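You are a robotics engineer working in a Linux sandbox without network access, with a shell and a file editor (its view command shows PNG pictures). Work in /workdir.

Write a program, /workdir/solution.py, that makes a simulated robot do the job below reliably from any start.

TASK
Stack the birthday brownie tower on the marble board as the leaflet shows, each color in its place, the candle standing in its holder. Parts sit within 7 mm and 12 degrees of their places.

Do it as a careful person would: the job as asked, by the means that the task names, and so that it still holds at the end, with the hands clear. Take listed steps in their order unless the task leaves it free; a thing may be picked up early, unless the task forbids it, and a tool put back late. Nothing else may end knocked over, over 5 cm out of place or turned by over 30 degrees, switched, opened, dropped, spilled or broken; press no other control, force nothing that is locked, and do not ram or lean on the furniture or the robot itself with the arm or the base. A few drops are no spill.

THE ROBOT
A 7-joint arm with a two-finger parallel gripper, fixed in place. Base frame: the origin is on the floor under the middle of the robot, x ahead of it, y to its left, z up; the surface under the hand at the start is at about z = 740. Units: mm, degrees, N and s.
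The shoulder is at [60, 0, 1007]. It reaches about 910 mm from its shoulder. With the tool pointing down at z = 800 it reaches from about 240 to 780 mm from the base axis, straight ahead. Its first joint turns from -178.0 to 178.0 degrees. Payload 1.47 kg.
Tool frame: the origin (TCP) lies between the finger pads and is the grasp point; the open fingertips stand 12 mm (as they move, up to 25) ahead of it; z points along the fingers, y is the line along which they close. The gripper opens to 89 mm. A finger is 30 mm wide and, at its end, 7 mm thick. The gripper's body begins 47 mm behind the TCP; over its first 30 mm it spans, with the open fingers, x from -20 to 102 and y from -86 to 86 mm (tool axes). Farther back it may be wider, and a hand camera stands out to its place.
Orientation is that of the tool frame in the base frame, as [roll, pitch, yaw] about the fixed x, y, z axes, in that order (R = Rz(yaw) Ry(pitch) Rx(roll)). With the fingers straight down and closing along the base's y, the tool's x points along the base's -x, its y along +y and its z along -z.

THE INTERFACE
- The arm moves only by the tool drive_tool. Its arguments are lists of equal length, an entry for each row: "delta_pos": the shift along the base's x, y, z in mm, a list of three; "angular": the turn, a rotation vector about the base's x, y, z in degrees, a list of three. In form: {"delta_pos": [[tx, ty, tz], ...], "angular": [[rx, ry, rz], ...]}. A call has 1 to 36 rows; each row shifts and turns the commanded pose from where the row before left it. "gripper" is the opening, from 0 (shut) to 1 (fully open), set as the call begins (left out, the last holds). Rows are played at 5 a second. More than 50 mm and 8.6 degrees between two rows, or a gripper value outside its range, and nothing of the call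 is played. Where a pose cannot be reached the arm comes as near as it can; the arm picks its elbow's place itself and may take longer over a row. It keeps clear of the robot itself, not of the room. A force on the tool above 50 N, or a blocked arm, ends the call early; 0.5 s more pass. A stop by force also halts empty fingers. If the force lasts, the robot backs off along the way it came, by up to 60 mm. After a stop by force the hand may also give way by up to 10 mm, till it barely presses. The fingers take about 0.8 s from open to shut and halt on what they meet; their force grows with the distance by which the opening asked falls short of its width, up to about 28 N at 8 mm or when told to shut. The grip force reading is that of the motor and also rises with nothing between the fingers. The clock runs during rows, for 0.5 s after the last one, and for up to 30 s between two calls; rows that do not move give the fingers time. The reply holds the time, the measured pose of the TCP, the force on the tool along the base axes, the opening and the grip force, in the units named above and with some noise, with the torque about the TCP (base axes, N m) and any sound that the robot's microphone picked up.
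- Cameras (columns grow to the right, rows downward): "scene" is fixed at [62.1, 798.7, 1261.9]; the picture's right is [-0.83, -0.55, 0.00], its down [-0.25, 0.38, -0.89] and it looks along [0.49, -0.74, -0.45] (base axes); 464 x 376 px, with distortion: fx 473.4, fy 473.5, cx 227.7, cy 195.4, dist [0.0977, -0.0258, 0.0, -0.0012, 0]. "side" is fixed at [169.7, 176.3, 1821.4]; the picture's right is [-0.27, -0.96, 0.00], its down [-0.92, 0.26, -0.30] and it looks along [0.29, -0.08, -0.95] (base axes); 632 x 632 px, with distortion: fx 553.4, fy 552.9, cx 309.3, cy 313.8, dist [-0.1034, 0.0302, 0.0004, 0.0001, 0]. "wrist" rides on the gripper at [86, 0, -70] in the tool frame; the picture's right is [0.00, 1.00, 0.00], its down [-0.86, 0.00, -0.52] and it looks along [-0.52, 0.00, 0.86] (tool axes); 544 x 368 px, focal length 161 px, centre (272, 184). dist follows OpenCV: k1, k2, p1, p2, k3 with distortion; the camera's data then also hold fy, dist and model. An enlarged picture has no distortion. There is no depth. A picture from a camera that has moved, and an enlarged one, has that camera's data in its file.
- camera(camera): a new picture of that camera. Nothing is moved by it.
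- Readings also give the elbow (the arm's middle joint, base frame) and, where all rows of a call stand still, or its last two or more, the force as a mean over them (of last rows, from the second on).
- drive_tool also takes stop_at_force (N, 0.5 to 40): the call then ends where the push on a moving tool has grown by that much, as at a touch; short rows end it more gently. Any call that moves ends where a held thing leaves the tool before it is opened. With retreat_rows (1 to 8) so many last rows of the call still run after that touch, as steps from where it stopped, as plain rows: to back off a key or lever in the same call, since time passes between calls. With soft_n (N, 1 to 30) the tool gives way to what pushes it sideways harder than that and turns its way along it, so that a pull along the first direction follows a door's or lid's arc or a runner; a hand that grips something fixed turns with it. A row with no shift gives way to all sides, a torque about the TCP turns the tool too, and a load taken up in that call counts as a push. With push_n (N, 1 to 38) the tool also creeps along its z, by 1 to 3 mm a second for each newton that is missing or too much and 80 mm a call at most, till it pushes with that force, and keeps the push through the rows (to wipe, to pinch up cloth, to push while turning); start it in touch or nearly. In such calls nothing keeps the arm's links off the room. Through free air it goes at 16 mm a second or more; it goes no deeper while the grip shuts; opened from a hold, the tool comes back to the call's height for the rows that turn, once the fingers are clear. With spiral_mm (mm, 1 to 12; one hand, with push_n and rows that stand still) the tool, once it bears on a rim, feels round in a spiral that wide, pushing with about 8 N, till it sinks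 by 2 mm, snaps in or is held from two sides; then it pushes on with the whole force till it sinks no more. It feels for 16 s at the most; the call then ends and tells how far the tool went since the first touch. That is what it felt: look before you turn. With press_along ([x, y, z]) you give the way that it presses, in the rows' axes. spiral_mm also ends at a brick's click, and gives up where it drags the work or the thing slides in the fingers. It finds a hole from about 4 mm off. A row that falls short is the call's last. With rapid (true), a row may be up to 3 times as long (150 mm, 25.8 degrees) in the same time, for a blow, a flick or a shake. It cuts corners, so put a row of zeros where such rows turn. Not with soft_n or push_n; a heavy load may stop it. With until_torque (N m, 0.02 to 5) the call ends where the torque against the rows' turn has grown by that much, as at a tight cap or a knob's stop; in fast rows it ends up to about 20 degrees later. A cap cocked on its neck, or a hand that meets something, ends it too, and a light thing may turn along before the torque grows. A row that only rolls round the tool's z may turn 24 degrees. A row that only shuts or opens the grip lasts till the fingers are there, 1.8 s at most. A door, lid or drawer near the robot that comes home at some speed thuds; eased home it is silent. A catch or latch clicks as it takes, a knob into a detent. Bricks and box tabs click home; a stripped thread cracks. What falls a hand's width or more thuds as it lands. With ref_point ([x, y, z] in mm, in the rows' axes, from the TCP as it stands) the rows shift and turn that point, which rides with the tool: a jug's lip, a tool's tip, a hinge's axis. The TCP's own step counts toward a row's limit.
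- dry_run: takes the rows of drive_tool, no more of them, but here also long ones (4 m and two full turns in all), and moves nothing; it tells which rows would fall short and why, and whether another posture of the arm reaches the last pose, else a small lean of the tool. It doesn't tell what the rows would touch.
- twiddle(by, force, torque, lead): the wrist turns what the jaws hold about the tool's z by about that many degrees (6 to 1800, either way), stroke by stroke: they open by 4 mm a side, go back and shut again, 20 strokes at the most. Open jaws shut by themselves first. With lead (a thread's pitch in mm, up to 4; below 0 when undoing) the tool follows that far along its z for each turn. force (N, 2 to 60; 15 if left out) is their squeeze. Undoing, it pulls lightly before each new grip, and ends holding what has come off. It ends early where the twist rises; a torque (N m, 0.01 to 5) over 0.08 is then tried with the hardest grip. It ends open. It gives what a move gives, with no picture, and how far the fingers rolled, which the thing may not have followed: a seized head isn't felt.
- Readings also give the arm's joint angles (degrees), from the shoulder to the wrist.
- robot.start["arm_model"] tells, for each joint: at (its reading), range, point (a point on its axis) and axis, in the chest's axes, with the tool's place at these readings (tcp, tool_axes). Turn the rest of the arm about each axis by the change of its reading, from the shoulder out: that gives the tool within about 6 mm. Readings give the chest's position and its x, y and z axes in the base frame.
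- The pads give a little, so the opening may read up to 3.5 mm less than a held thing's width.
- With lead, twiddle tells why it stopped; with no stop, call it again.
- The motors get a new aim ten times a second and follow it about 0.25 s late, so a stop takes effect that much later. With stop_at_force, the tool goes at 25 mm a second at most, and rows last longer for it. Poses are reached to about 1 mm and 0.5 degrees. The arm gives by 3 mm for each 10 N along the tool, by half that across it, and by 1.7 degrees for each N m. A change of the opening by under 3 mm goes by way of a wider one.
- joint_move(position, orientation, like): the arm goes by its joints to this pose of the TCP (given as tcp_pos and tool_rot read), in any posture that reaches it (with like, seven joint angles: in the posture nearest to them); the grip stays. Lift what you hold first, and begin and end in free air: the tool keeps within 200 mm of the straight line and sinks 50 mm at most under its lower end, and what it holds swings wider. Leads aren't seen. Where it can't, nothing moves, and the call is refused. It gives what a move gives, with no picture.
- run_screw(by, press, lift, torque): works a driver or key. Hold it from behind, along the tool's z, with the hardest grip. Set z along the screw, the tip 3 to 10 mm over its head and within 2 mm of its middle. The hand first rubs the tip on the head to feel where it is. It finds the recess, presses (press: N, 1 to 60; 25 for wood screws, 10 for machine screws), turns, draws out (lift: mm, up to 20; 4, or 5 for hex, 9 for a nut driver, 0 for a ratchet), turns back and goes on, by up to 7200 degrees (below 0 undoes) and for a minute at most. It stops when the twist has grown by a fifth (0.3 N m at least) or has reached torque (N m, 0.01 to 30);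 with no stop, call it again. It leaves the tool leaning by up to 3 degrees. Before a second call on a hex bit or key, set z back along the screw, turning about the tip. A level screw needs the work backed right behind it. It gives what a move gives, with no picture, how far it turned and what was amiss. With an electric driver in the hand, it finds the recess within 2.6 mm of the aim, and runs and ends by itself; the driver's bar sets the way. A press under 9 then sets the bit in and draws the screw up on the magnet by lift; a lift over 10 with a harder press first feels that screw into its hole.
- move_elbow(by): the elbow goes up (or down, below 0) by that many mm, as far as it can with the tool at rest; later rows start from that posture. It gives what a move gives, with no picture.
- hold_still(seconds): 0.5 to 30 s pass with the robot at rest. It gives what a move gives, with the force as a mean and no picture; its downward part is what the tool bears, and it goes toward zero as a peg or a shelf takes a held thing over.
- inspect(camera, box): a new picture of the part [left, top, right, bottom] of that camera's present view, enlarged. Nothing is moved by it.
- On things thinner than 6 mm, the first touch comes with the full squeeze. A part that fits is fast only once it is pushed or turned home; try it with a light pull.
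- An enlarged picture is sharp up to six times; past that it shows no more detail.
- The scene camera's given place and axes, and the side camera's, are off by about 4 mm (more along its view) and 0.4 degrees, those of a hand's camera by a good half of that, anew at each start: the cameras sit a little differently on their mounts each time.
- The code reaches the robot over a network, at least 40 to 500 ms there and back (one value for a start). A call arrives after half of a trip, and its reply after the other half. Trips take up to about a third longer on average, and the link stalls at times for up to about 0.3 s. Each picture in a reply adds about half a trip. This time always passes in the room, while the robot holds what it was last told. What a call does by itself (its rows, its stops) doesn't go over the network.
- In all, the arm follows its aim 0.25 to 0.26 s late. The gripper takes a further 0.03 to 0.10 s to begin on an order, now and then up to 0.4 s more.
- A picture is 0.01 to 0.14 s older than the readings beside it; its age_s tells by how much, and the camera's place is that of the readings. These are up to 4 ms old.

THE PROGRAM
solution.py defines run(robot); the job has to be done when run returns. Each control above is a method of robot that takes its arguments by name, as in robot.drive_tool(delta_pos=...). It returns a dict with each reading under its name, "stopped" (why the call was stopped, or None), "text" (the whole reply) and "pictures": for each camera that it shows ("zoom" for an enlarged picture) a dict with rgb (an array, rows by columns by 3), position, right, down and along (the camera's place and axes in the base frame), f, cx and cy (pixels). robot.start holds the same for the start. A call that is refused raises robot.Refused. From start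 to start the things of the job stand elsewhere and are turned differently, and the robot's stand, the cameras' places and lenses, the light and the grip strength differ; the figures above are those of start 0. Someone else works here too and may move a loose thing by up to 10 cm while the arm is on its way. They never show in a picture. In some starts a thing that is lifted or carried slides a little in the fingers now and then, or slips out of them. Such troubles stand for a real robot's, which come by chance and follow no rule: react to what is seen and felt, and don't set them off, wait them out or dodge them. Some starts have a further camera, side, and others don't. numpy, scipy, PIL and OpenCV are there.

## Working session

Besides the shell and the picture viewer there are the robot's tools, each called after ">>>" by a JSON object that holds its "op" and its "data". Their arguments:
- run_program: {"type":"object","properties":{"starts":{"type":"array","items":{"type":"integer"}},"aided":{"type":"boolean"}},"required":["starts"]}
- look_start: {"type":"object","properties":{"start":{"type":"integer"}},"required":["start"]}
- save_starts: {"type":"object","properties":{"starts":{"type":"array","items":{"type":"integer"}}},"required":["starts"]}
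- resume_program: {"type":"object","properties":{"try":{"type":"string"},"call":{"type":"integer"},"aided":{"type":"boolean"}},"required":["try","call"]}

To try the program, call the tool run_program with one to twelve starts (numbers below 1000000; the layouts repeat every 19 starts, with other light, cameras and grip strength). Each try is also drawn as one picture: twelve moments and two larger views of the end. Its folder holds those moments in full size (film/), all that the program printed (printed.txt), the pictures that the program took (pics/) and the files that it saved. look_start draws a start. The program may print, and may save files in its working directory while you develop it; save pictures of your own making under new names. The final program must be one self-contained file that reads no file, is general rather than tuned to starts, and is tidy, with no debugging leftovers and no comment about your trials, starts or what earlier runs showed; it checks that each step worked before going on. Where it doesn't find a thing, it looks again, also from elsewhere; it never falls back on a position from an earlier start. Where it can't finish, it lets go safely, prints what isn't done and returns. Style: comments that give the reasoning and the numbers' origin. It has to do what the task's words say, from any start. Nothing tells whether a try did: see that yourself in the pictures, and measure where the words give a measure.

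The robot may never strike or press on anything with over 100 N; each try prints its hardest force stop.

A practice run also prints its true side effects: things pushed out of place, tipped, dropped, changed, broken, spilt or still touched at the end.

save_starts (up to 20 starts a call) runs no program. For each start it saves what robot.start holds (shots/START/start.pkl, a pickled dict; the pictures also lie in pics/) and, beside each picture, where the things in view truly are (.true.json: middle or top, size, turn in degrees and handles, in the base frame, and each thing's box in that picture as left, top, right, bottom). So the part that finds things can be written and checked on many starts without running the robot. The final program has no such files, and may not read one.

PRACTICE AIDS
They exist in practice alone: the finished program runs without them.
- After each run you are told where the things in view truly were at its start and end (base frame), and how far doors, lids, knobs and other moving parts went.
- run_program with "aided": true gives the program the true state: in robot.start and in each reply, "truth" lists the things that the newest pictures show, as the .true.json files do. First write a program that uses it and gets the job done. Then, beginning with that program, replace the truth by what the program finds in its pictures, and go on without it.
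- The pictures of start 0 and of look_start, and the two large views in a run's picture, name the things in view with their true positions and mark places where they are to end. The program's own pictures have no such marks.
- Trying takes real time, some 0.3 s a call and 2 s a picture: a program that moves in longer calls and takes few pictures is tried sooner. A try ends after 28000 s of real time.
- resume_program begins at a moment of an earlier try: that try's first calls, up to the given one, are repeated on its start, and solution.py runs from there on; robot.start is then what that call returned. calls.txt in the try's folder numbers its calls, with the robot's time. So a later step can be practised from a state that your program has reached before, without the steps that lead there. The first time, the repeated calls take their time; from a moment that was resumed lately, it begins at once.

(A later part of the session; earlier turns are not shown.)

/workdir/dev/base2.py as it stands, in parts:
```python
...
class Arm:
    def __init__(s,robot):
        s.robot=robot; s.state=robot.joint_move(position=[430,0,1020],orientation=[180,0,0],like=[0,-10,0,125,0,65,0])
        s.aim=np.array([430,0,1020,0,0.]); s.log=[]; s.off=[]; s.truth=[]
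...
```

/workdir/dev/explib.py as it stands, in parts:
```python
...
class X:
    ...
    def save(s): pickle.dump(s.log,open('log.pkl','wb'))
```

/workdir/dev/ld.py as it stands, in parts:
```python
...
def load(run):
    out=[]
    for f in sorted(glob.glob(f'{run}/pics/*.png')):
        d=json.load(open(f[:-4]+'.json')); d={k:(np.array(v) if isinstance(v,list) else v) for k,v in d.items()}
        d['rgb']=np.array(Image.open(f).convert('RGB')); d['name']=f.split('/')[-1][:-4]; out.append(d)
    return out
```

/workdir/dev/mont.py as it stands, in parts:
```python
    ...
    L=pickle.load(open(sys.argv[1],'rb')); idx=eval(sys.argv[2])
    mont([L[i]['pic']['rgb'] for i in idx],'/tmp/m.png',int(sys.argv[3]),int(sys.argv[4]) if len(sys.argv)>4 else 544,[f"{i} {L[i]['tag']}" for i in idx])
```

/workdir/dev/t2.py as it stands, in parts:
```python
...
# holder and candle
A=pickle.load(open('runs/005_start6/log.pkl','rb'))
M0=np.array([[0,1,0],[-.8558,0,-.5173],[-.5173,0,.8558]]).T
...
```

```bash
cd /workdir
cat > dev/cstats.py <<'E'
import pickle,glob,json,numpy as np,cv2
import matplotlib; matplotlib.use('Agg')
E
python3 -c "import matplotlib" 2>&1; cat > dev/cstats.py <<'E'
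import pickle,glob,json,numpy as np,cv2,itertools
from PIL import Image
from scipy.spatial.transform import Rotation as Rot
def pj(p,X):
    v=(X-p['position'])@np.array([p['right'],p['down'],p['along']]).T
    return v[...,:2]/v[...,2:]*p['f']+[p['cx'],p['cy']],v[...,2]
C=np.array(list(itertools.product((-1,1),repeat=3)),float)
def mask(p,c,yaw,half):
    u,z=pj(p,(C*half)@Rot.from_euler('z',yaw,degrees=True).as_matrix().T+c); m=np.zeros(p['rgb'].shape[:2],np.uint8)
    if z.min()>20: cv2.fillConvexPoly(m,cv2.convexHull(u.astype(np.int32)),1)
    return m>0
D={}
def feat(rgb,w):
    x=np.log((cv2.GaussianBlur(rgb.astype(np.float32),(0,0),1.0)+4)/(w+4)); return np.stack([x[...,0]-x[...,1],x[...,1]-x[...,2],x[...,0]],-1)
for run in sorted(glob.glob('runs/00[78]_*')):
    L=pickle.load(open(run+'/log.pkl','rb')); l=L[0]; b=[t for t in l['truth'] if 'board' in t['name']][0]
    w=np.median(l['pic']['rgb'][mask(l['pic'],np.array(b['centre'])+[0,0,9],b['yaw'],[80,80,0])],0); out=[]
    for l in L:
        if l['tag'] not in('held','hover','placed','survey'): continue
        p=l['pic']; f=feat(p['rgb'],w); sq=[t for t in l['truth'] if t['size'][0]==42]
        sq.sort(key=lambda t:np.linalg.norm(t['centre']-p['position'])); used=np.zeros(f.shape[:2],bool)
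        rows=(np.arange(f.shape[0])[:,None]-p['cy'])/p['f']; cols=(np.arange(f.shape[1])[None]-p['cx'])/p['f']
        used|=(rows>0.02)&((abs(cols)>.12)|(rows>.6))
        for t in sq:
            m=mask(p,t['centre'],t['yaw'],[16,16,10])&~used; used|=mask(p,t['centre'],t['yaw'],[27,27,20])
            D.setdefault(t['name'][:4],[]).append(f[m][::7])
        D.setdefault('rest',[]).append(f[~used][::23])
    print(run,w)
img=np.full((700,1500,3),255,np.uint8)
col={'rest':(150,150,150),'fudg':(60,30,0),'blon':(240,180,0),'red ':(230,0,0),'iced':(0,160,220)}
rng=np.random.default_rng(0)
for k in col:
    f=np.concatenate(D[k]); print(k,len(f),np.percentile(f,[1,10,50,90,99],axis=0).T.round(2).tolist()); f=f[rng.choice(len(f),20000)]
    for (a,b,ox) in ((0,1,0),(0,2,750)):
        x=((f[:,a]+.5)*350).astype(int); y=((1.4-f[:,b])*330 if b==1 else (.5-f[:,b])*180).astype(int); ok=(x>=0)&(x<750)&(y>=0)&(y<700); img[y[ok],x[ok]+ox]=col[k]
for v in np.arange(-.4,1.6,.2):
    for ox in(0,750): cv2.putText(img,f'{v:.1f}',(int((v+.5)*350)+ox-8,695),0,.35,(0,0,255))
for v in np.arange(-.6,1.4,.2): cv2.putText(img,f'{v:.1f}',(0,int((1.4-v)*330)+3),0,.35,(0,0,255))
for v in np.arange(-3,.5,.5): cv2.putText(img,f'{v:.1f}',(750,int((.5-v)*180)+3),0,.35,(0,0,255))
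Image.fromarray(img).save('/tmp/m.png')
E
python3 dev/cstats.py
```

```text
Traceback (most recent call last):
  File "<string>", line 1, in <module>
    import matplotlib
ModuleNotFoundError: No module named 'matplotlib'
runs/007_start4 [223. 220. 207.]
runs/007_start6 [203. 196. 178.]
runs/007_start9 [250. 240. 222.]
runs/008_start20 [225. 219. 204.]
runs/008_start21 [226. 222. 201.]
runs/008_start22 [249. 236. 212.]
runs/008_start24 [232. 221. 199.]
runs/008_start25 [236. 229. 206.]
runs/008_start26 [216. 206. 184.]
runs/008_start27 [217. 218. 197.]
runs/008_start29 [223. 213. 194.]
rest 706337 [[-0.18, -0.17, -0.14, 0.05, 0.09], [-0.16, -0.15, -0.13, 0.12, 0.17], [-1.4, -0.92, -0.55, -0.08, 0.06]]
fudg 317212 [[0.11, 0.18, 0.28, 0.33, 0.36], [-0.01, 0.03, 0.11, 0.16, 0.2], [-2.06, -1.66, -1.16, -0.87, -0.69]]
blon 232921 [[0.16, 0.17, 0.2, 0.26, 0.29], [0.27, 0.33, 0.41, 0.5, 0.57], [-0.92, -0.65, -0.34, -0.13, -0.02]]
red  78142 [[0.5, 0.61, 0.73, 0.95, 1.09], [-0.05, -0.02, 0.01, 0.04, 0.08], [-1.52, -1.19, -0.85, -0.52, -0.34]]
iced 23566 [[0.01, 0.02, 0.02, 0.31, 0.34], [0.01, 0.02, 0.03, 0.12, 0.22], [-2.41, -1.89, -0.38, -0.03, 0.08]]
```

View /tmp/m.png

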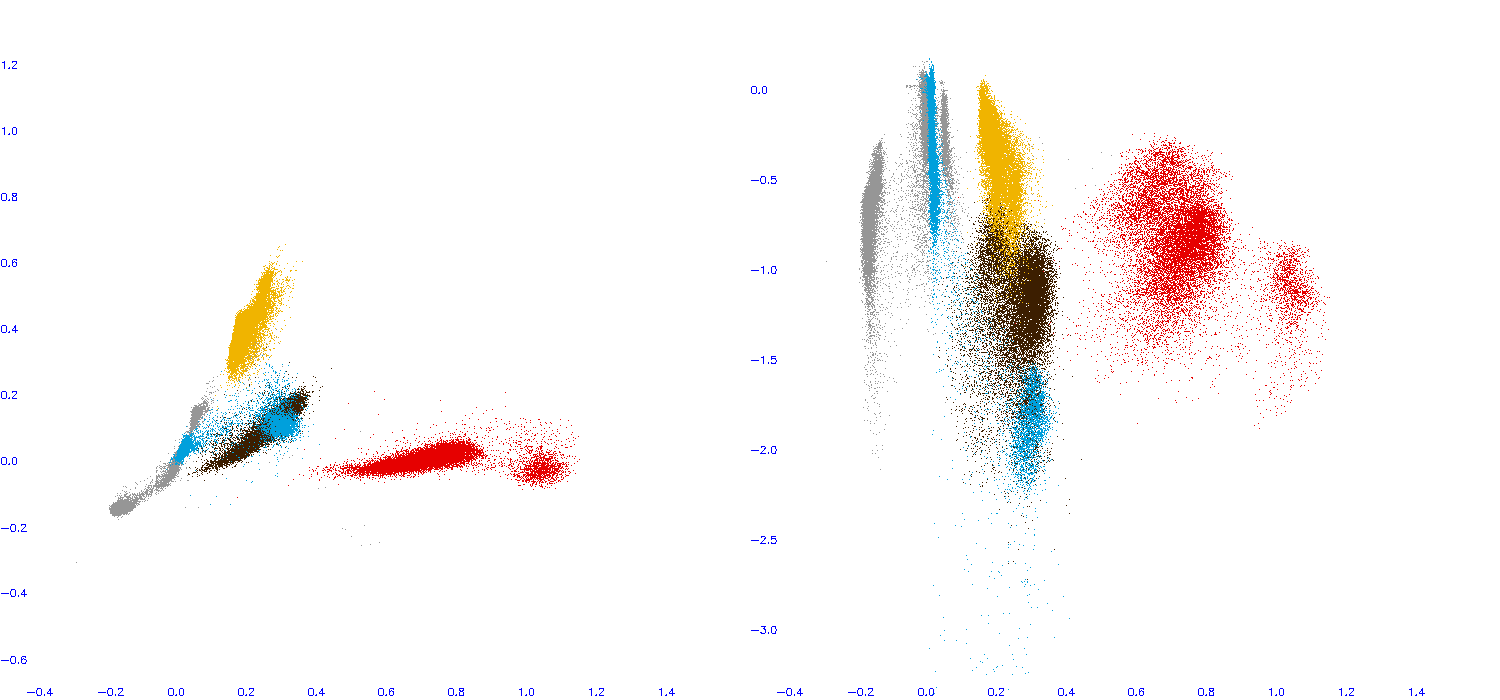

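```bash
cd /workdir; ls -la . dev runs; cat dev/base2.py
```

```text
.:
total 44
drwxr-xr-x  7 agent agent 4096 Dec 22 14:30 .
drwxr-xr-x 22 root  root  4096 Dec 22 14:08 ..
drwxr-xr-x  2 agent agent 4096 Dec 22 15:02 dev
drwxr-xr-x  2 agent agent 4096 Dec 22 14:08 pics
drwxr-xr-x 18 agent agent 4096 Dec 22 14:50 runs
-rw-r--r--  1 agent agent  951 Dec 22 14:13 sheet.py
drwxr-xr-x 21 agent agent 4096 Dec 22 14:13 shots
-rw-r--r--  1 agent agent 7714 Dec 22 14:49 solution.py
drwxr-xr-x  3 agent agent 4096 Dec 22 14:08 start0

dev:
total 68
drwxr-xr-x 2 agent agent 4096 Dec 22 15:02 .
drwxr-xr-x 7 agent agent 4096 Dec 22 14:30 ..
-rw-r--r-- 1 agent agent 8641 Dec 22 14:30 base.py
-rw-r--r-- 1 agent agent 7714 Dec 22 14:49 base2.py
-rw-r--r-- 1 agent agent 2581 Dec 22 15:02 cstats.py
-rw-r--r-- 1 agent agent 1708 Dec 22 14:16 e1.py
-rw-r--r-- 1 agent agent 2005 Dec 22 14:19 e2.py
-rw-r--r-- 1 agent agent 1720 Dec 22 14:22 e3.py
-rw-r--r-- 1 agent agent 2141 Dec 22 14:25 e4.py
-rw-r--r-- 1 agent agent 2207 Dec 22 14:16 explib.py
-rw-r--r-- 1 agent agent  362 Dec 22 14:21 ld.py
-rw-r--r-- 1 agent agent  930 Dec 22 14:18 mont.py
-rw-r--r-- 1 agent agent 2503 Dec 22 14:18 t1.py
-rw-r--r-- 1 agent agent 2752 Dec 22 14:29 t2.py

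runs:
total 72
drwxr-xr-x 18 agent agent 4096 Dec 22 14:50 .
drwxr-xr-x  7 agent agent 4096 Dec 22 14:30 ..
drwxr-xr-x  4 agent agent 4096 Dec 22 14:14 002_start0
drwxr-xr-x  4 agent agent 4096 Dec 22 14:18 003_start0
drwxr-xr-x  4 agent agent 4096 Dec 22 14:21 004_start0
drwxr-xr-x  4 agent agent 4096 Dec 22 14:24 005_start6
drwxr-xr-x  4 agent agent 4096 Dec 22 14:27 006_start1
drwxr-xr-x  4 agent agent 4096 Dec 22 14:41 007_start4
drwxr-xr-x  4 agent agent 4096 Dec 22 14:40 007_start6
drwxr-xr-x  4 agent agent 4096 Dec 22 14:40 007_start9
drwxr-xr-x  4 agent agent 4096 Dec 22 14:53 008_start20
drwxr-xr-x  4 agent agent 4096 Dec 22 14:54 008_start21
drwxr-xr-x  4 agent agent 4096 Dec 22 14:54 008_start22
drwxr-xr-x  4 agent agent 4096 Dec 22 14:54 008_start24
drwxr-xr-x  4 agent agent 4096 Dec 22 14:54 008_start25
drwxr-xr-x  4 agent agent 4096 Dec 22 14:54 008_start26
drwxr-xr-x  4 agent agent 4096 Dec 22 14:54 008_start27
drwxr-xr-x  4 agent agent 4096 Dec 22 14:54 008_start29
import numpy as np, pickle
from scipy.spatial.transform import Rotation
def attitude(yaw,tilt=0.0):
    return Rotation.from_euler('xyz',[180,-tilt,yaw],degrees=True).as_matrix()
def heading(a): return np.array([np.cos(np.radians(a)),np.sin(np.radians(a)),0.])
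def wrap(a,p): return (a+p/2)%p-p/2
class Arm:
    def __init__(s,robot):
        s.robot=robot; s.state=robot.joint_move(position=[430,0,1020],orientation=[180,0,0],like=[0,-10,0,125,0,65,0])
        s.aim=np.array([430,0,1020,0,0.]); s.log=[]; s.off=[]; s.truth=[]
    @property
    def p(s): return np.array(s.state['tcp_pos'])
    @property
    def R(s): return Rotation.from_euler('xyz',s.state['tool_rot'],degrees=True).as_matrix()
    def move(s,*way,step=40,rest=2,grip=None,**kw):
        P=[s.aim.copy()]
        if np.linalg.norm(s.p-s.aim[:3])>1.6: s.off.append(np.round(s.p-s.aim[:3],1).tolist()); P[0][:3]=s.p
        for w in way:
            w=np.array(w,float); d=w-P[-1]
            n=int(max(1,np.ceil(np.linalg.norm(d[:3])/step),np.ceil(np.linalg.norm(d[3:])/8)))
            P+=list(P[-1]+d*np.arange(1,n+1)[:,None]/n)
        P+=[P[-1]]*rest
        if grip is not None: kw['gripper']=grip/89
        for i in range(0,len(P)-1,36):
            Q=P[i:i+37]
            s.state=s.robot.drive_tool(delta_pos=[(b-a)[:3].tolist() for a,b in zip(Q,Q[1:])],angular=[Rotation.from_matrix(attitude(*b[3:])@attitude(*a[3:]).T).as_rotvec(degrees=True).tolist() for a,b in zip(Q,Q[1:])],**kw)
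            s.aim=Q[-1].copy()
            if s.state['stopped']:
                s.aim[2]=s.p[2]
                if 'as was asked' not in s.state['stopped']: s.aim[:3]=s.p; print('STOP',s.state['t'],s.state['tcp_pos'],s.state['stopped'][:160])
                break
        x=[l for l in s.state['text'].split('chest axes')[1].split('\n')[1:] if l and not l.startswith('stopped')]
        if x: print('TEXT',x)
        return s.state['stopped']
    def grip(s,w): s.move(rest=1,grip=w)
    def look(s,c,P,half,tag):
        pic=s.robot.start['pictures'][c]
        if c=='wrist':
            q=s.R.T@(np.array(P)-s.p)-np.array([86,0,-70.]); v=np.array([q[1],q@[-.8558,0,-.5173],q@[-.5173,0,.8558]])
        else:
            v=np.array([pic['right'],pic['down'],pic['along']])@(np.array(P)-pic['position'])
        u=v[:2]/v[2]*pic['f']+[pic['cx'],pic['cy']]
        h,w=pic['rgb'].shape[:2]; hx=half*w/h
        u=np.clip(u,[hx,half],[w-hx,h-half])
        r=s.robot.camera(camera=c) if half>=184 else s.robot.inspect(camera=c,box=[int(b) for b in (u[0]-hx,u[1]-half,u[0]+hx,u[1]+half)])
        s.truth=r['truth']
        s.log.append(dict(tag=tag,pic=list(r['pictures'].values())[0],truth=r['truth'],st={k:v for k,v in s.state.items() if k not in('pictures','truth')}))
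    def find(s,name,near):
        L=[t for t in s.truth if t['name']==name]
        return min(L,key=lambda t:np.linalg.norm(np.array(t['centre'])-near)) if L else None
F,B,V,I='fudge brownie','blondie','red velvet square','iced square'
PLAN=[(F,0,0,0,90,14),(B,1,0,0,0,14),(B,-1,0,0,0,14),(B,0,1,0,90,14),(B,0,-1,0,90,14),(F,1,1,0,90,7),(F,1,-1,0,90,7),(F,-1,1,0,90,7),(F,-1,-1,0,90,7),
      (F,.5,.5,1,90,14),(V,.5,-.5,1,90,14),(F,-.5,-.5,1,0,14),(V,-.5,.5,1,90,7),(I,0,0,2,90,14)]
def run(robot):
    a=Arm(robot)
    try: job(a)
    finally: pickle.dump(a.log,open('log.pkl','wb'))

def job(a):
    a.move([520,0,1060,0,20]); a.look('wrist',[600,0,760],184,'survey'); free=[t for t in a.truth if t['name'] in(F,B,V,I)]
    board=a.find('marble board',[600,0,750]); holder=a.find('candle holder',[800,-150,760]); Bc=np.array(board['centre'])+[0,0,9]
    n=0
    for name,i,j,k,ax,depth in PLAN:
      for attempt in range(3):
        c=[t for t in free if t['name']==name]
        if not c: print('none left',name); break
        t=min(c,key=lambda t:abs(t['centre'][1])); free.remove(t); p=np.array(t['centre']); side=1 if p[1]>0 else -1
        top=758+28*(k+1)+(0 if (i,j,k)!=(0,0,0) else -14)
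        safe=top+8+28+24-depth
        yaw=ax*side+wrap(t['yaw']-ax*side,90); a.move([*a.aim[:2],max(a.aim[2],safe),*a.aim[3:]],[*p[:2],safe,yaw,0],[*p[:2],p[2]+14+24+8,yaw,0],step=48,grip=58,rest=0)
        a.move([*p[:2],p[2]+14+24-depth,yaw,0],step=6,stop_at_force=4,rest=0); a.grip(36); w=a.state['gripper_width']
        byaw=wrap(board['yaw'],90); goal=Bc+57*(i*heading(byaw)+j*heading(byaw+90))+[0,0,28*k+14]; pyaw=byaw+ax*side
        rel0=a.R.T@(p-a.p)
        if w>39:
            n+=1; t0=a.state['t']; a.move([*p[:2],safe,yaw,0],[*goal[:2],safe,pyaw,0],rest=0)
        if a.state['gripper_width']<39 or a.state['stopped']:
            a.move(rest=3); a.move([*a.aim[:2],930,*a.aim[3:]]); a.look('wrist',a.p,184,'lost'); a.look('scene',a.p,184,'lost')
            a.move([520,0,1060,0,20]); a.look('wrist',[600,0,760],184,'survey')
            known=[t['centre'] for t in free]
            free=[t for t in a.truth if t['name'] in(F,B,V,I) and np.abs(np.array(t['centre'])-Bc)[:2].max()>80]
            print('LOST' if w>39 else 'MISS',n,name[:3],p,[(t['centre'],t['tilt']) for t in a.truth if t['name']==name and t['centre'] not in known and (t in free or t['tilt'])],a.find('marble board',Bc)['centre']!=board['centre']); continue
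        a.look('wrist',a.p+[0,0,-24],90,'held'); t3=a.find(name,a.p-[0,0,24]); rel=a.R.T@(t3['centre']-a.p)
        if np.abs(rel-rel0).max()>1.6 or t3['tilt']: print('SLID',n,depth,np.round(rel-rel0,1).tolist(),t3['tilt'])
        g=goal-a.R@rel
        a.move([*g[:2],safe,pyaw,0],[*g[:2],g[2]+4,pyaw,0],step=25,rest=0)
        a.move([*g[:2],g[2]-4,pyaw,0],step=4,stop_at_force=2,rest=0)
        a.grip(48); a.move([*a.aim[:2],g[2]+depth+10,pyaw,0],rest=0); break
    H=np.array(holder['centre']); tl=25; safe=900
    a.move([*a.aim[:2],safe,*a.aim[3:]],[H[0]-60,H[1]-20,safe,-20,tl],grip=30); a.look('wrist',H,60,'stand'); holder=a.find('candle holder',H); H=np.array(holder['centre'])
    C=H+54*heading(holder['yaw']); yaw=float(np.clip(holder['yaw']+90,-30,0))
    R=attitude(yaw,tl); low=25.3*np.cos(np.radians(tl))+15*np.sin(np.radians(tl))
    g=np.array([*H[:2],765.5])+[0,0,low]-R[:,2]*[1,1,0]*25.3-R[:,0]*[1,1,0]*(-9)
    a.move([*g[:2],g[2]+50,yaw,tl],[*g,yaw,tl],step=10); a.grip(0)
    rel=a.R.T@(H-a.p); a.look('wrist',H,31,'Hheld')
    a.move([*g[:2],g[2]+25,yaw,tl],step=8,rest=0); a.move([*g[:2],safe,yaw,tl],[*(goal+[0,0,14+15+4]-attitude(0,tl)@rel)[:2],safe,0,tl])
    a.look('wrist',a.p+a.R@rel,45,'Hheld'); t=a.find(I,goal); h=a.find('candle holder',H); print('H',a.state['gripper_width'],np.round(h['centre']-a.p-a.R@rel,1).tolist(),h['tilt']); rel=a.R.T@(h['centre']-a.p)
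    if a.state['gripper_width']<8: return
    hole=np.array(t['centre'])+[0,0,14]; g=hole+[0,0,15+3]-attitude(0,tl)@rel
    a.move([*g,0,tl],step=10); a.look('scene',hole+[0,0,10],31,'Hover')
    a.move([*(g-[0,0,20]),0,tl],step=2,rest=0,stop_at_force=3)
    a.grip(24); a.move([*(a.aim[:3]+[-30,0,45]),0,tl]); a.look('wrist',hole,31,'Hin'); bore=np.array(a.find('candle holder',hole)['centre'])+[0,0,15]
    g=np.array([*C[:2],792])-R@[0,0,17]
    a.move([*a.aim[:2],930,0,tl],[*g[:2],930,yaw,tl],[*g[:2],g[2]+50,yaw,tl]); a.look('wrist',C+[0,0,25],40,'C'); a.move([*g,yaw,tl],step=10); a.grip(0)
    foot=np.array([*C[:2],745]); rel=a.R.T@(foot-a.p)
    a.move([*g[:2],g[2]+25,yaw,tl],step=8,rest=0); g2=bore+[0,0,6]-attitude(0,tl)@rel; a.move([*g[:2],g2[2]+15,yaw,tl],[*g2[:2],g2[2]+15,0,tl],[*g2,0,tl])
    a.look('wrist',bore,31,'Cover'); a.look('scene',bore+[0,0,20],31,'Cover'); w=a.state['gripper_width']
    a.move([*(g2-[0,0,20]),0,tl],step=2,rest=0,stop_at_force=3); print('C',w,np.round(a.p+a.R@rel-bore,1).tolist(),len(a.off))
    a.grip(20); a.move([*(a.aim[:3]+[0,0,50]),0,tl],step=10); a.look('scene',bore,40,'end')
```

```bash
cd /workdir; cat dev/t1.py; cat dev/mont.py; cat dev/ld.py; cat dev/cstats.py
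```

```text
import pickle,numpy as np,cv2
from scipy.spatial.transform import Rotation as Rot
from scipy.optimize import least_squares
from scipy.ndimage import map_coordinates
L=[l for l in pickle.load(open('runs/003_start0/log.pkl','rb')) if l['tag']=='cal']
def proj(pic,m,P):
    A=np.array([pic['right'],pic['down'],pic['along']])
    U,_,V=np.linalg.svd(A); A=U@V
    v=((P-pic['position'])@A.T-m[:3])@Rot.from_rotvec(m[3:6],degrees=True).as_matrix()
    return v[:,:2]/v[:,2:]*pic['f']*(1+m[6])+[pic['cx']+m[7],pic['cy']+m[8]]
def model(b,pitch,half):
    P=[];T=[]
    for i in(-1,0,1):
        for j in(-1,0,1):
            for s in(-1,1):
                for t in np.linspace(-17,17,6):
                    P+= [(i*pitch+s*half,j*pitch+t),(i*pitch+t,j*pitch+s*half)]; T+=[(0,1),(1,0)]
    R=Rot.from_euler('z',b[3],degrees=True).as_matrix()
    return np.c_[P,np.zeros(len(P))]@R.T+b[:3], np.c_[T,np.zeros(len(P))]@R.T
for free in ([0,1,2,3,4,5,6,7,8,9,13,14],[0,1,2,3,4,5,6,7,8,9,10,11,12,13,14]):
  q=np.r_[584,2,758,-1,np.zeros(9),56,23.5]
  for it,rng in enumerate((10,6,4,4)):
    obs=[]
    for l in L:
        pic=l['pic']; im=pic['rgb'].astype(float); g=cv2.GaussianBlur(np.log((im[...,0]+10)/(im[...,2]+10)),(0,0),0.8)
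        P,T=model(q[:4],*q[13:]); u=proj(pic,q[4:13],P); t=proj(pic,q[4:13],P+T)-u; t/=np.linalg.norm(t,axis=1)[:,None]; n=t[:,::-1]*[1,-1]
        s=np.arange(-rng,rng+.01,.25)
        pr=0
        for a in(-2,-1,0,1,2):
            w=u[:,None]+s[None,:,None]*n[:,None]+a*t[:,None]
            pr=pr+map_coordinates(g,[w[...,1],w[...,0]],order=1,cval=0)/5
        k=pr.argmax(1); base=np.median(pr,1); h=pr.max(1)-base
        wt=np.clip(pr-base[:,None]-h[:,None]*.4,0,None)*(abs(s[None]-s[k][:,None])<3); c=(wt*s).sum(1)/(wt.sum(1)+1e-9)
        ok=(h>.06)&(abs(c)<rng-1.5)
        obs.append((ok,(u+c[:,None]*n)[ok],n[ok]))
    def res(z,split=False):
        qq=q.copy(); qq[free]=z
        P,T=model(qq[:4],*qq[13:])
        r=[((proj(l['pic'],qq[4:13],P[ok])-w)*n).sum(1) for l,(ok,w,n) in zip(L,obs)]
        return r if split else np.concatenate(r)
    r=least_squares(res,q[free],loss='soft_l1',f_scale=.3,x_scale='jac'); q[free]=r.x
  print(np.round(q,3)); print([(len(a),round(float(np.median(abs(a))),3)) for a in res(r.x,True)])
for l in L:
    p=l['pic'];R=Rot.from_euler('xyz',l['st']['tool_rot'],degrees=True).as_matrix()
    print(np.round(R.T@(p['position']-l['st']['tcp_pos']),2),np.round(R.T@p['along'],4),np.round(R.T@p['right'],4),p['f'],p['cx'],p['cy'])
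import pickle,sys,numpy as np,cv2
from PIL import Image
def mont(ims,out,cols=3,W=544,labels=None):
    cells=[]
    H=max(int(round(i.shape[0]*W/i.shape[1])) for i in ims)
    for k,im in enumerate(ims):
        h=int(round(im.shape[0]*W/im.shape[1]))
        c=np.zeros((H,W,3),np.uint8); c[:h]=cv2.resize(np.ascontiguousarray(im[...,:3]),(W,h),interpolation=cv2.INTER_AREA if W<im.shape[1] else cv2.INTER_CUBIC)
        if labels: cv2.putText(c,str(labels[k]),(4,16),0,0.5,(255,255,0),1)
        cells.append(c)
    while len(cells)%cols: cells.append(np.zeros_like(cells[0]))
    Image.fromarray(np.vstack([np.hstack(cells[i:i+cols]) for i in range(0,len(cells),cols)])).save(out)
if __name__=='__main__':
    L=pickle.load(open(sys.argv[1],'rb')); idx=eval(sys.argv[2])
    mont([L[i]['pic']['rgb'] for i in idx],'/tmp/m.png',int(sys.argv[3]),int(sys.argv[4]) if len(sys.argv)>4 else 544,[f"{i} {L[i]['tag']}" for i in idx])
import glob,json,numpy as np
from PIL import Image
def load(run):
    out=[]
    for f in sorted(glob.glob(f'{run}/pics/*.png')):
        d=json.load(open(f[:-4]+'.json')); d={k:(np.array(v) if isinstance(v,list) else v) for k,v in d.items()}
        d['rgb']=np.array(Image.open(f).convert('RGB')); d['name']=f.split('/')[-1][:-4]; out.append(d)
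    return out
import pickle,glob,json,numpy as np,cv2,itertools
from PIL import Image
from scipy.spatial.transform import Rotation as Rot
def pj(p,X):
    v=(X-p['position'])@np.array([p['right'],p['down'],p['along']]).T
    return v[...,:2]/v[...,2:]*p['f']+[p['cx'],p['cy']],v[...,2]
C=np.array(list(itertools.product((-1,1),repeat=3)),float)
def mask(p,c,yaw,half):
    u,z=pj(p,(C*half)@Rot.from_euler('z',yaw,degrees=True).as_matrix().T+c); m=np.zeros(p['rgb'].shape[:2],np.uint8)
    if z.min()>20: cv2.fillConvexPoly(m,cv2.convexHull(u.astype(np.int32)),1)
    return m>0
D={}
def feat(rgb,w):
    x=np.log((cv2.GaussianBlur(rgb.astype(np.float32),(0,0),1.0)+4)/(w+4)); return np.stack([x[...,0]-x[...,1],x[...,1]-x[...,2],x[...,0]],-1)
for run in sorted(glob.glob('runs/00[78]_*')):
    L=pickle.load(open(run+'/log.pkl','rb')); l=L[0]; b=[t for t in l['truth'] if 'board' in t['name']][0]
    w=np.median(l['pic']['rgb'][mask(l['pic'],np.array(b['centre'])+[0,0,9],b['yaw'],[80,80,0])],0); out=[]
    for l in L:
        if l['tag'] not in('held','hover','placed','survey'): continue
        p=l['pic']; f=feat(p['rgb'],w); sq=[t for t in l['truth'] if t['size'][0]==42]
        sq.sort(key=lambda t:np.linalg.norm(t['centre']-p['position'])); used=np.zeros(f.shape[:2],bool)
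        rows=(np.arange(f.shape[0])[:,None]-p['cy'])/p['f']; cols=(np.arange(f.shape[1])[None]-p['cx'])/p['f']
        used|=(rows>0.02)&((abs(cols)>.12)|(rows>.6))
        for t in sq:
            m=mask(p,t['centre'],t['yaw'],[16,16,10])&~used; used|=mask(p,t['centre'],t['yaw'],[27,27,20])
            D.setdefault(t['name'][:4],[]).append(f[m][::7])
        D.setdefault('rest',[]).append(f[~used][::23])
    print(run,w)
img=np.full((700,1500,3),255,np.uint8)
col={'rest':(150,150,150),'fudg':(60,30,0),'blon':(240,180,0),'red ':(230,0,0),'iced':(0,160,220)}
rng=np.random.default_rng(0)
for k in col:
    f=np.concatenate(D[k]); print(k,len(f),np.percentile(f,[1,10,50,90,99],axis=0).T.round(2).tolist()); f=f[rng.choice(len(f),20000)]
    for (a,b,ox) in ((0,1,0),(0,2,750)):
        x=((f[:,a]+.5)*350).astype(int); y=((1.4-f[:,b])*330 if b==1 else (.5-f[:,b])*180).astype(int); ok=(x>=0)&(x<750)&(y>=0)&(y<700); img[y[ok],x[ok]+ox]=col[k]
for v in np.arange(-.4,1.6,.2):
    for ox in(0,750): cv2.putText(img,f'{v:.1f}',(int((v+.5)*350)+ox-8,695),0,.35,(0,0,255))
for v in np.arange(-.6,1.4,.2): cv2.putText(img,f'{v:.1f}',(0,int((1.4-v)*330)+3),0,.35,(0,0,255))
for v in np.arange(-3,.5,.5): cv2.putText(img,f'{v:.1f}',(750,int((.5-v)*180)+3),0,.35,(0,0,255))
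Image.fromarray(img).save('/tmp/m.png')
```

```bash
cd /workdir; python3 - <<'E'
import pickle
L=pickle.load(open('runs/007_start9/log.pkl','rb'))
print([(i,l['tag']) for i,l in enumerate(L)])
print(L[0]['truth'][:3]); print(L[0]['st']); print({k:(v if k!='rgb' else v.shape) for k,v in L[3]['pic'].items()})
print([ (t['name'],t['centre'],t['size'],t['yaw']) for t in L[0]['truth'] if t['size'][0]!=42])
E
python3 dev/mont.py runs/007_start9/log.pkl "[0,1,2,6,7,8]" 3
```

```text
[(0, 'survey'), (1, 'survey'), (2, 'survey'), (3, 'cal'), (4, 'cal'), (5, 'cal'), (6, 'cal'), (7, 'cal'), (8, 'hover'), (9, 'held'), (10, 'placed'), (11, 'hover'), (12, 'held'), (13, 'placed'), (14, 'hover'), (15, 'held'), (16, 'placed'), (17, 'hover'), (18, 'held'), (19, 'placed'), (20, 'hover'), (21, 'held'), (22, 'placed'), (23, 'hover'), (24, 'held'), (25, 'placed'), (26, 'hover'), (27, 'held'), (28, 'placed'), (29, 'hover'), (30, 'held'), (31, 'placed'), (32, 'hover'), (33, 'held'), (34, 'placed'), (35, 'hover'), (36, 'held'), (37, 'placed'), (38, 'hover'), (39, 'held'), (40, 'placed'), (41, 'hover'), (42, 'held'), (43, 'placed'), (44, 'hover'), (45, 'held'), (46, 'placed'), (47, 'hover'), (48, 'held'), (49, 'placed'), (50, 'stand'), (51, 'H'), (52, 'Hheld'), (53, 'Hheld'), (54, 'Hheld'), (55, 'Hover'), (56, 'Hover'), (57, 'Hin'), (58, 'C'), (59, 'Cheld'), (60, 'Cover'), (61, 'Cover'), (62, 'Cover'), (63, 'Ctouch'), (64, 'Ctouch'), (65, 'Cspiral'), (66, 'end')]
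[{'name': 'marble board', 'centre': [598.0, 14.0, 749.0], 'size': [210.0, 210.0, 18.0], 'yaw': -93.0, 'tilt': 0, 'foot_top_z': [740.0, 758.0]}, {'name': 'fudge brownie', 'centre': [595.0, 265.0, 758.0], 'size': [42.0, 42.0, 28.0], 'yaw': -80.0, 'tilt': 0, 'foot_top_z': [744.0, 772.0]}, {'name': 'blondie', 'centre': [581.0, -366.0, 758.0], 'size': [42.0, 42.0, 28.0], 'yaw': -95.0, 'tilt': 0, 'foot_top_z': [744.0, 772.0]}]
{'stopped': None, 'text': "t: 5.4\ntcp_pos: [519.4, 0.2, 1058.8]\ntool_rot: [-179.9, -19.9, 0.1]\ncontact_force: [-0.2, 0.3, -0.2]\nmean force: [0.84, 0.21, 0.35]\nwrist_torque: [-0.02, -0.03, -0.04]\ngripper_width: 88.7\ngrasp_force: 0.0\njoint angles: [0.2, -18.9, -0.2, 127.6, 0.0, 51.4, -0.1]\nelbow: [15.1, 0.9, 1301.3]\njoints allow a turn about the tool's z of: [220.0, -220.0]\nchest position: [0.0, 0.1, 1006.9]\nchest axes: [[1.0, 0.0, 0.0], [0.0, 1.0, 0.0], [0.0, 0.0, 1.0]]", 't': 5.4, 'tcp_pos': [519.4, 0.2, 1058.8], 'tool_rot': [-179.9, -19.9, 0.1], 'contact_force': [-0.2, 0.3, -0.2], 'mean force': [0.84, 0.21, 0.35], 'wrist_torque': [-0.02, -0.03, -0.04], 'gripper_width': 88.7, 'grasp_force': 0.0, 'joint angles': [0.2, -18.9, -0.2, 127.6, 0.0, 51.4, -0.1], 'elbow': [15.1, 0.9, 1301.3], "joints allow a turn about the tool's z of": [220.0, -220.0], 'chest position': [0.0, 0.1, 1006.9], 'chest axes': [[1.0, 0.0, 0.0], [0.0, 1.0, 0.0], [0.0, 0.0, 1.0]]}
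{'position': array([598.2,  77.9, 970.9]), 'right': array([-1.    ,  0.0014,  0.0023]), 'down': array([0.0015, 0.9998, 0.0171]), 'along': array([-0.0024,  0.0171, -0.9998]), 'f': 257.9, 'cx': 273.6, 'cy': 264.0, 'age_s': 0.122, 'rgb': (368, 544, 3)}
[('marble board', [598.0, 14.0, 749.0], [210.0, 210.0, 18.0], -93.0), ('candle holder', [700.0, -145.0, 762.0], [22.0, 22.0, 30.0], -74.0)]
```

View /tmp/m.png

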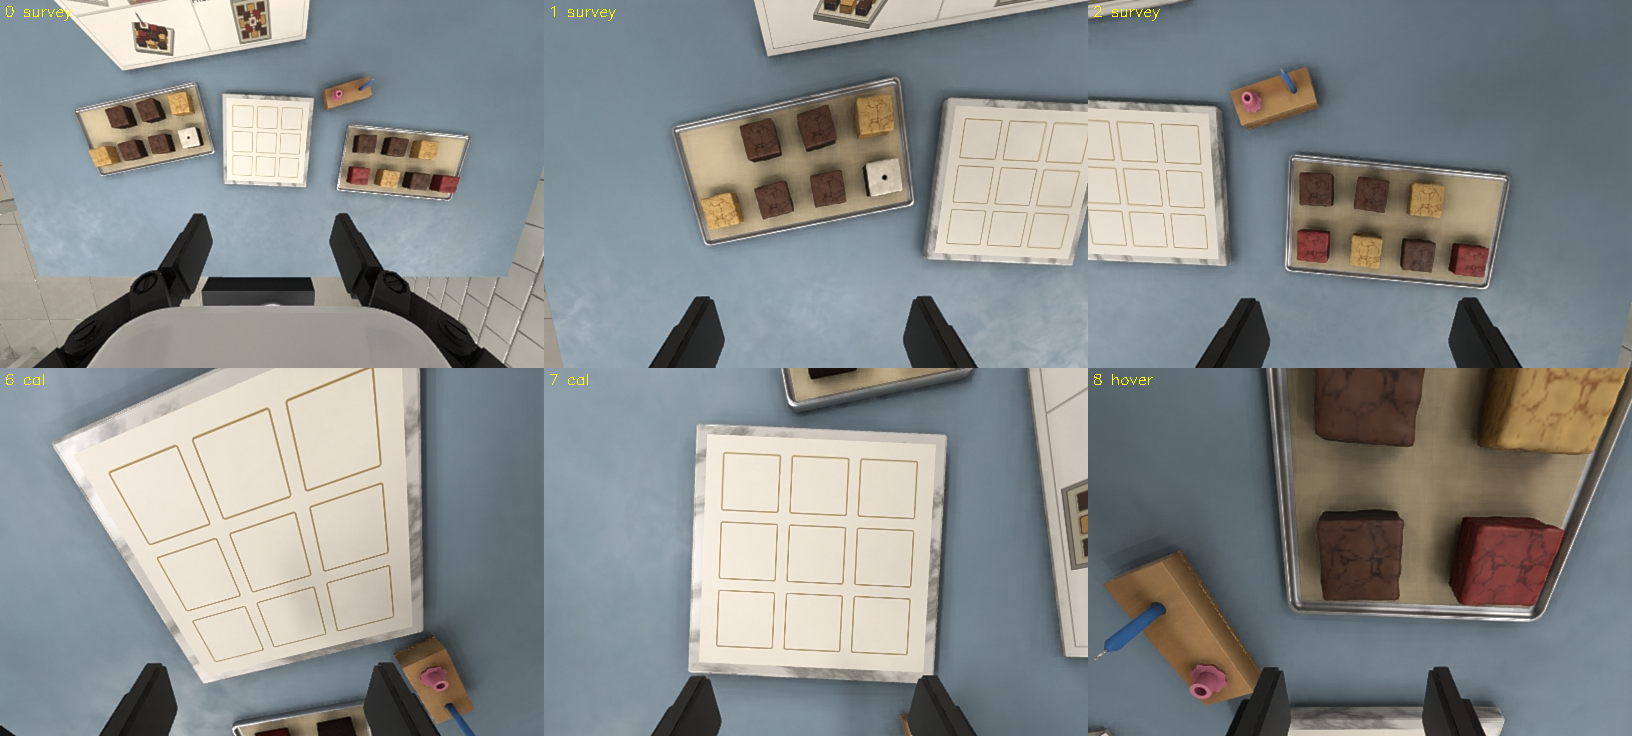

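View /workdir/start0/pics/000_scene.png

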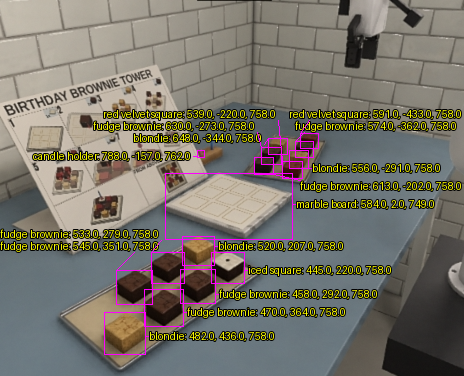

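```bash
cd /workdir; python3 dev/mont.py runs/007_start9/log.pkl "[9,10,24,25,39,46,47,48,49]" 3; cp /tmp/m.png /tmp/m1.png; python3 dev/mont.py runs/007_start9/log.pkl "[50,51,52,53,54,55,56,57,58,59,60,61,62,63,64,66]" 4 420
```

```text
(no output)
```

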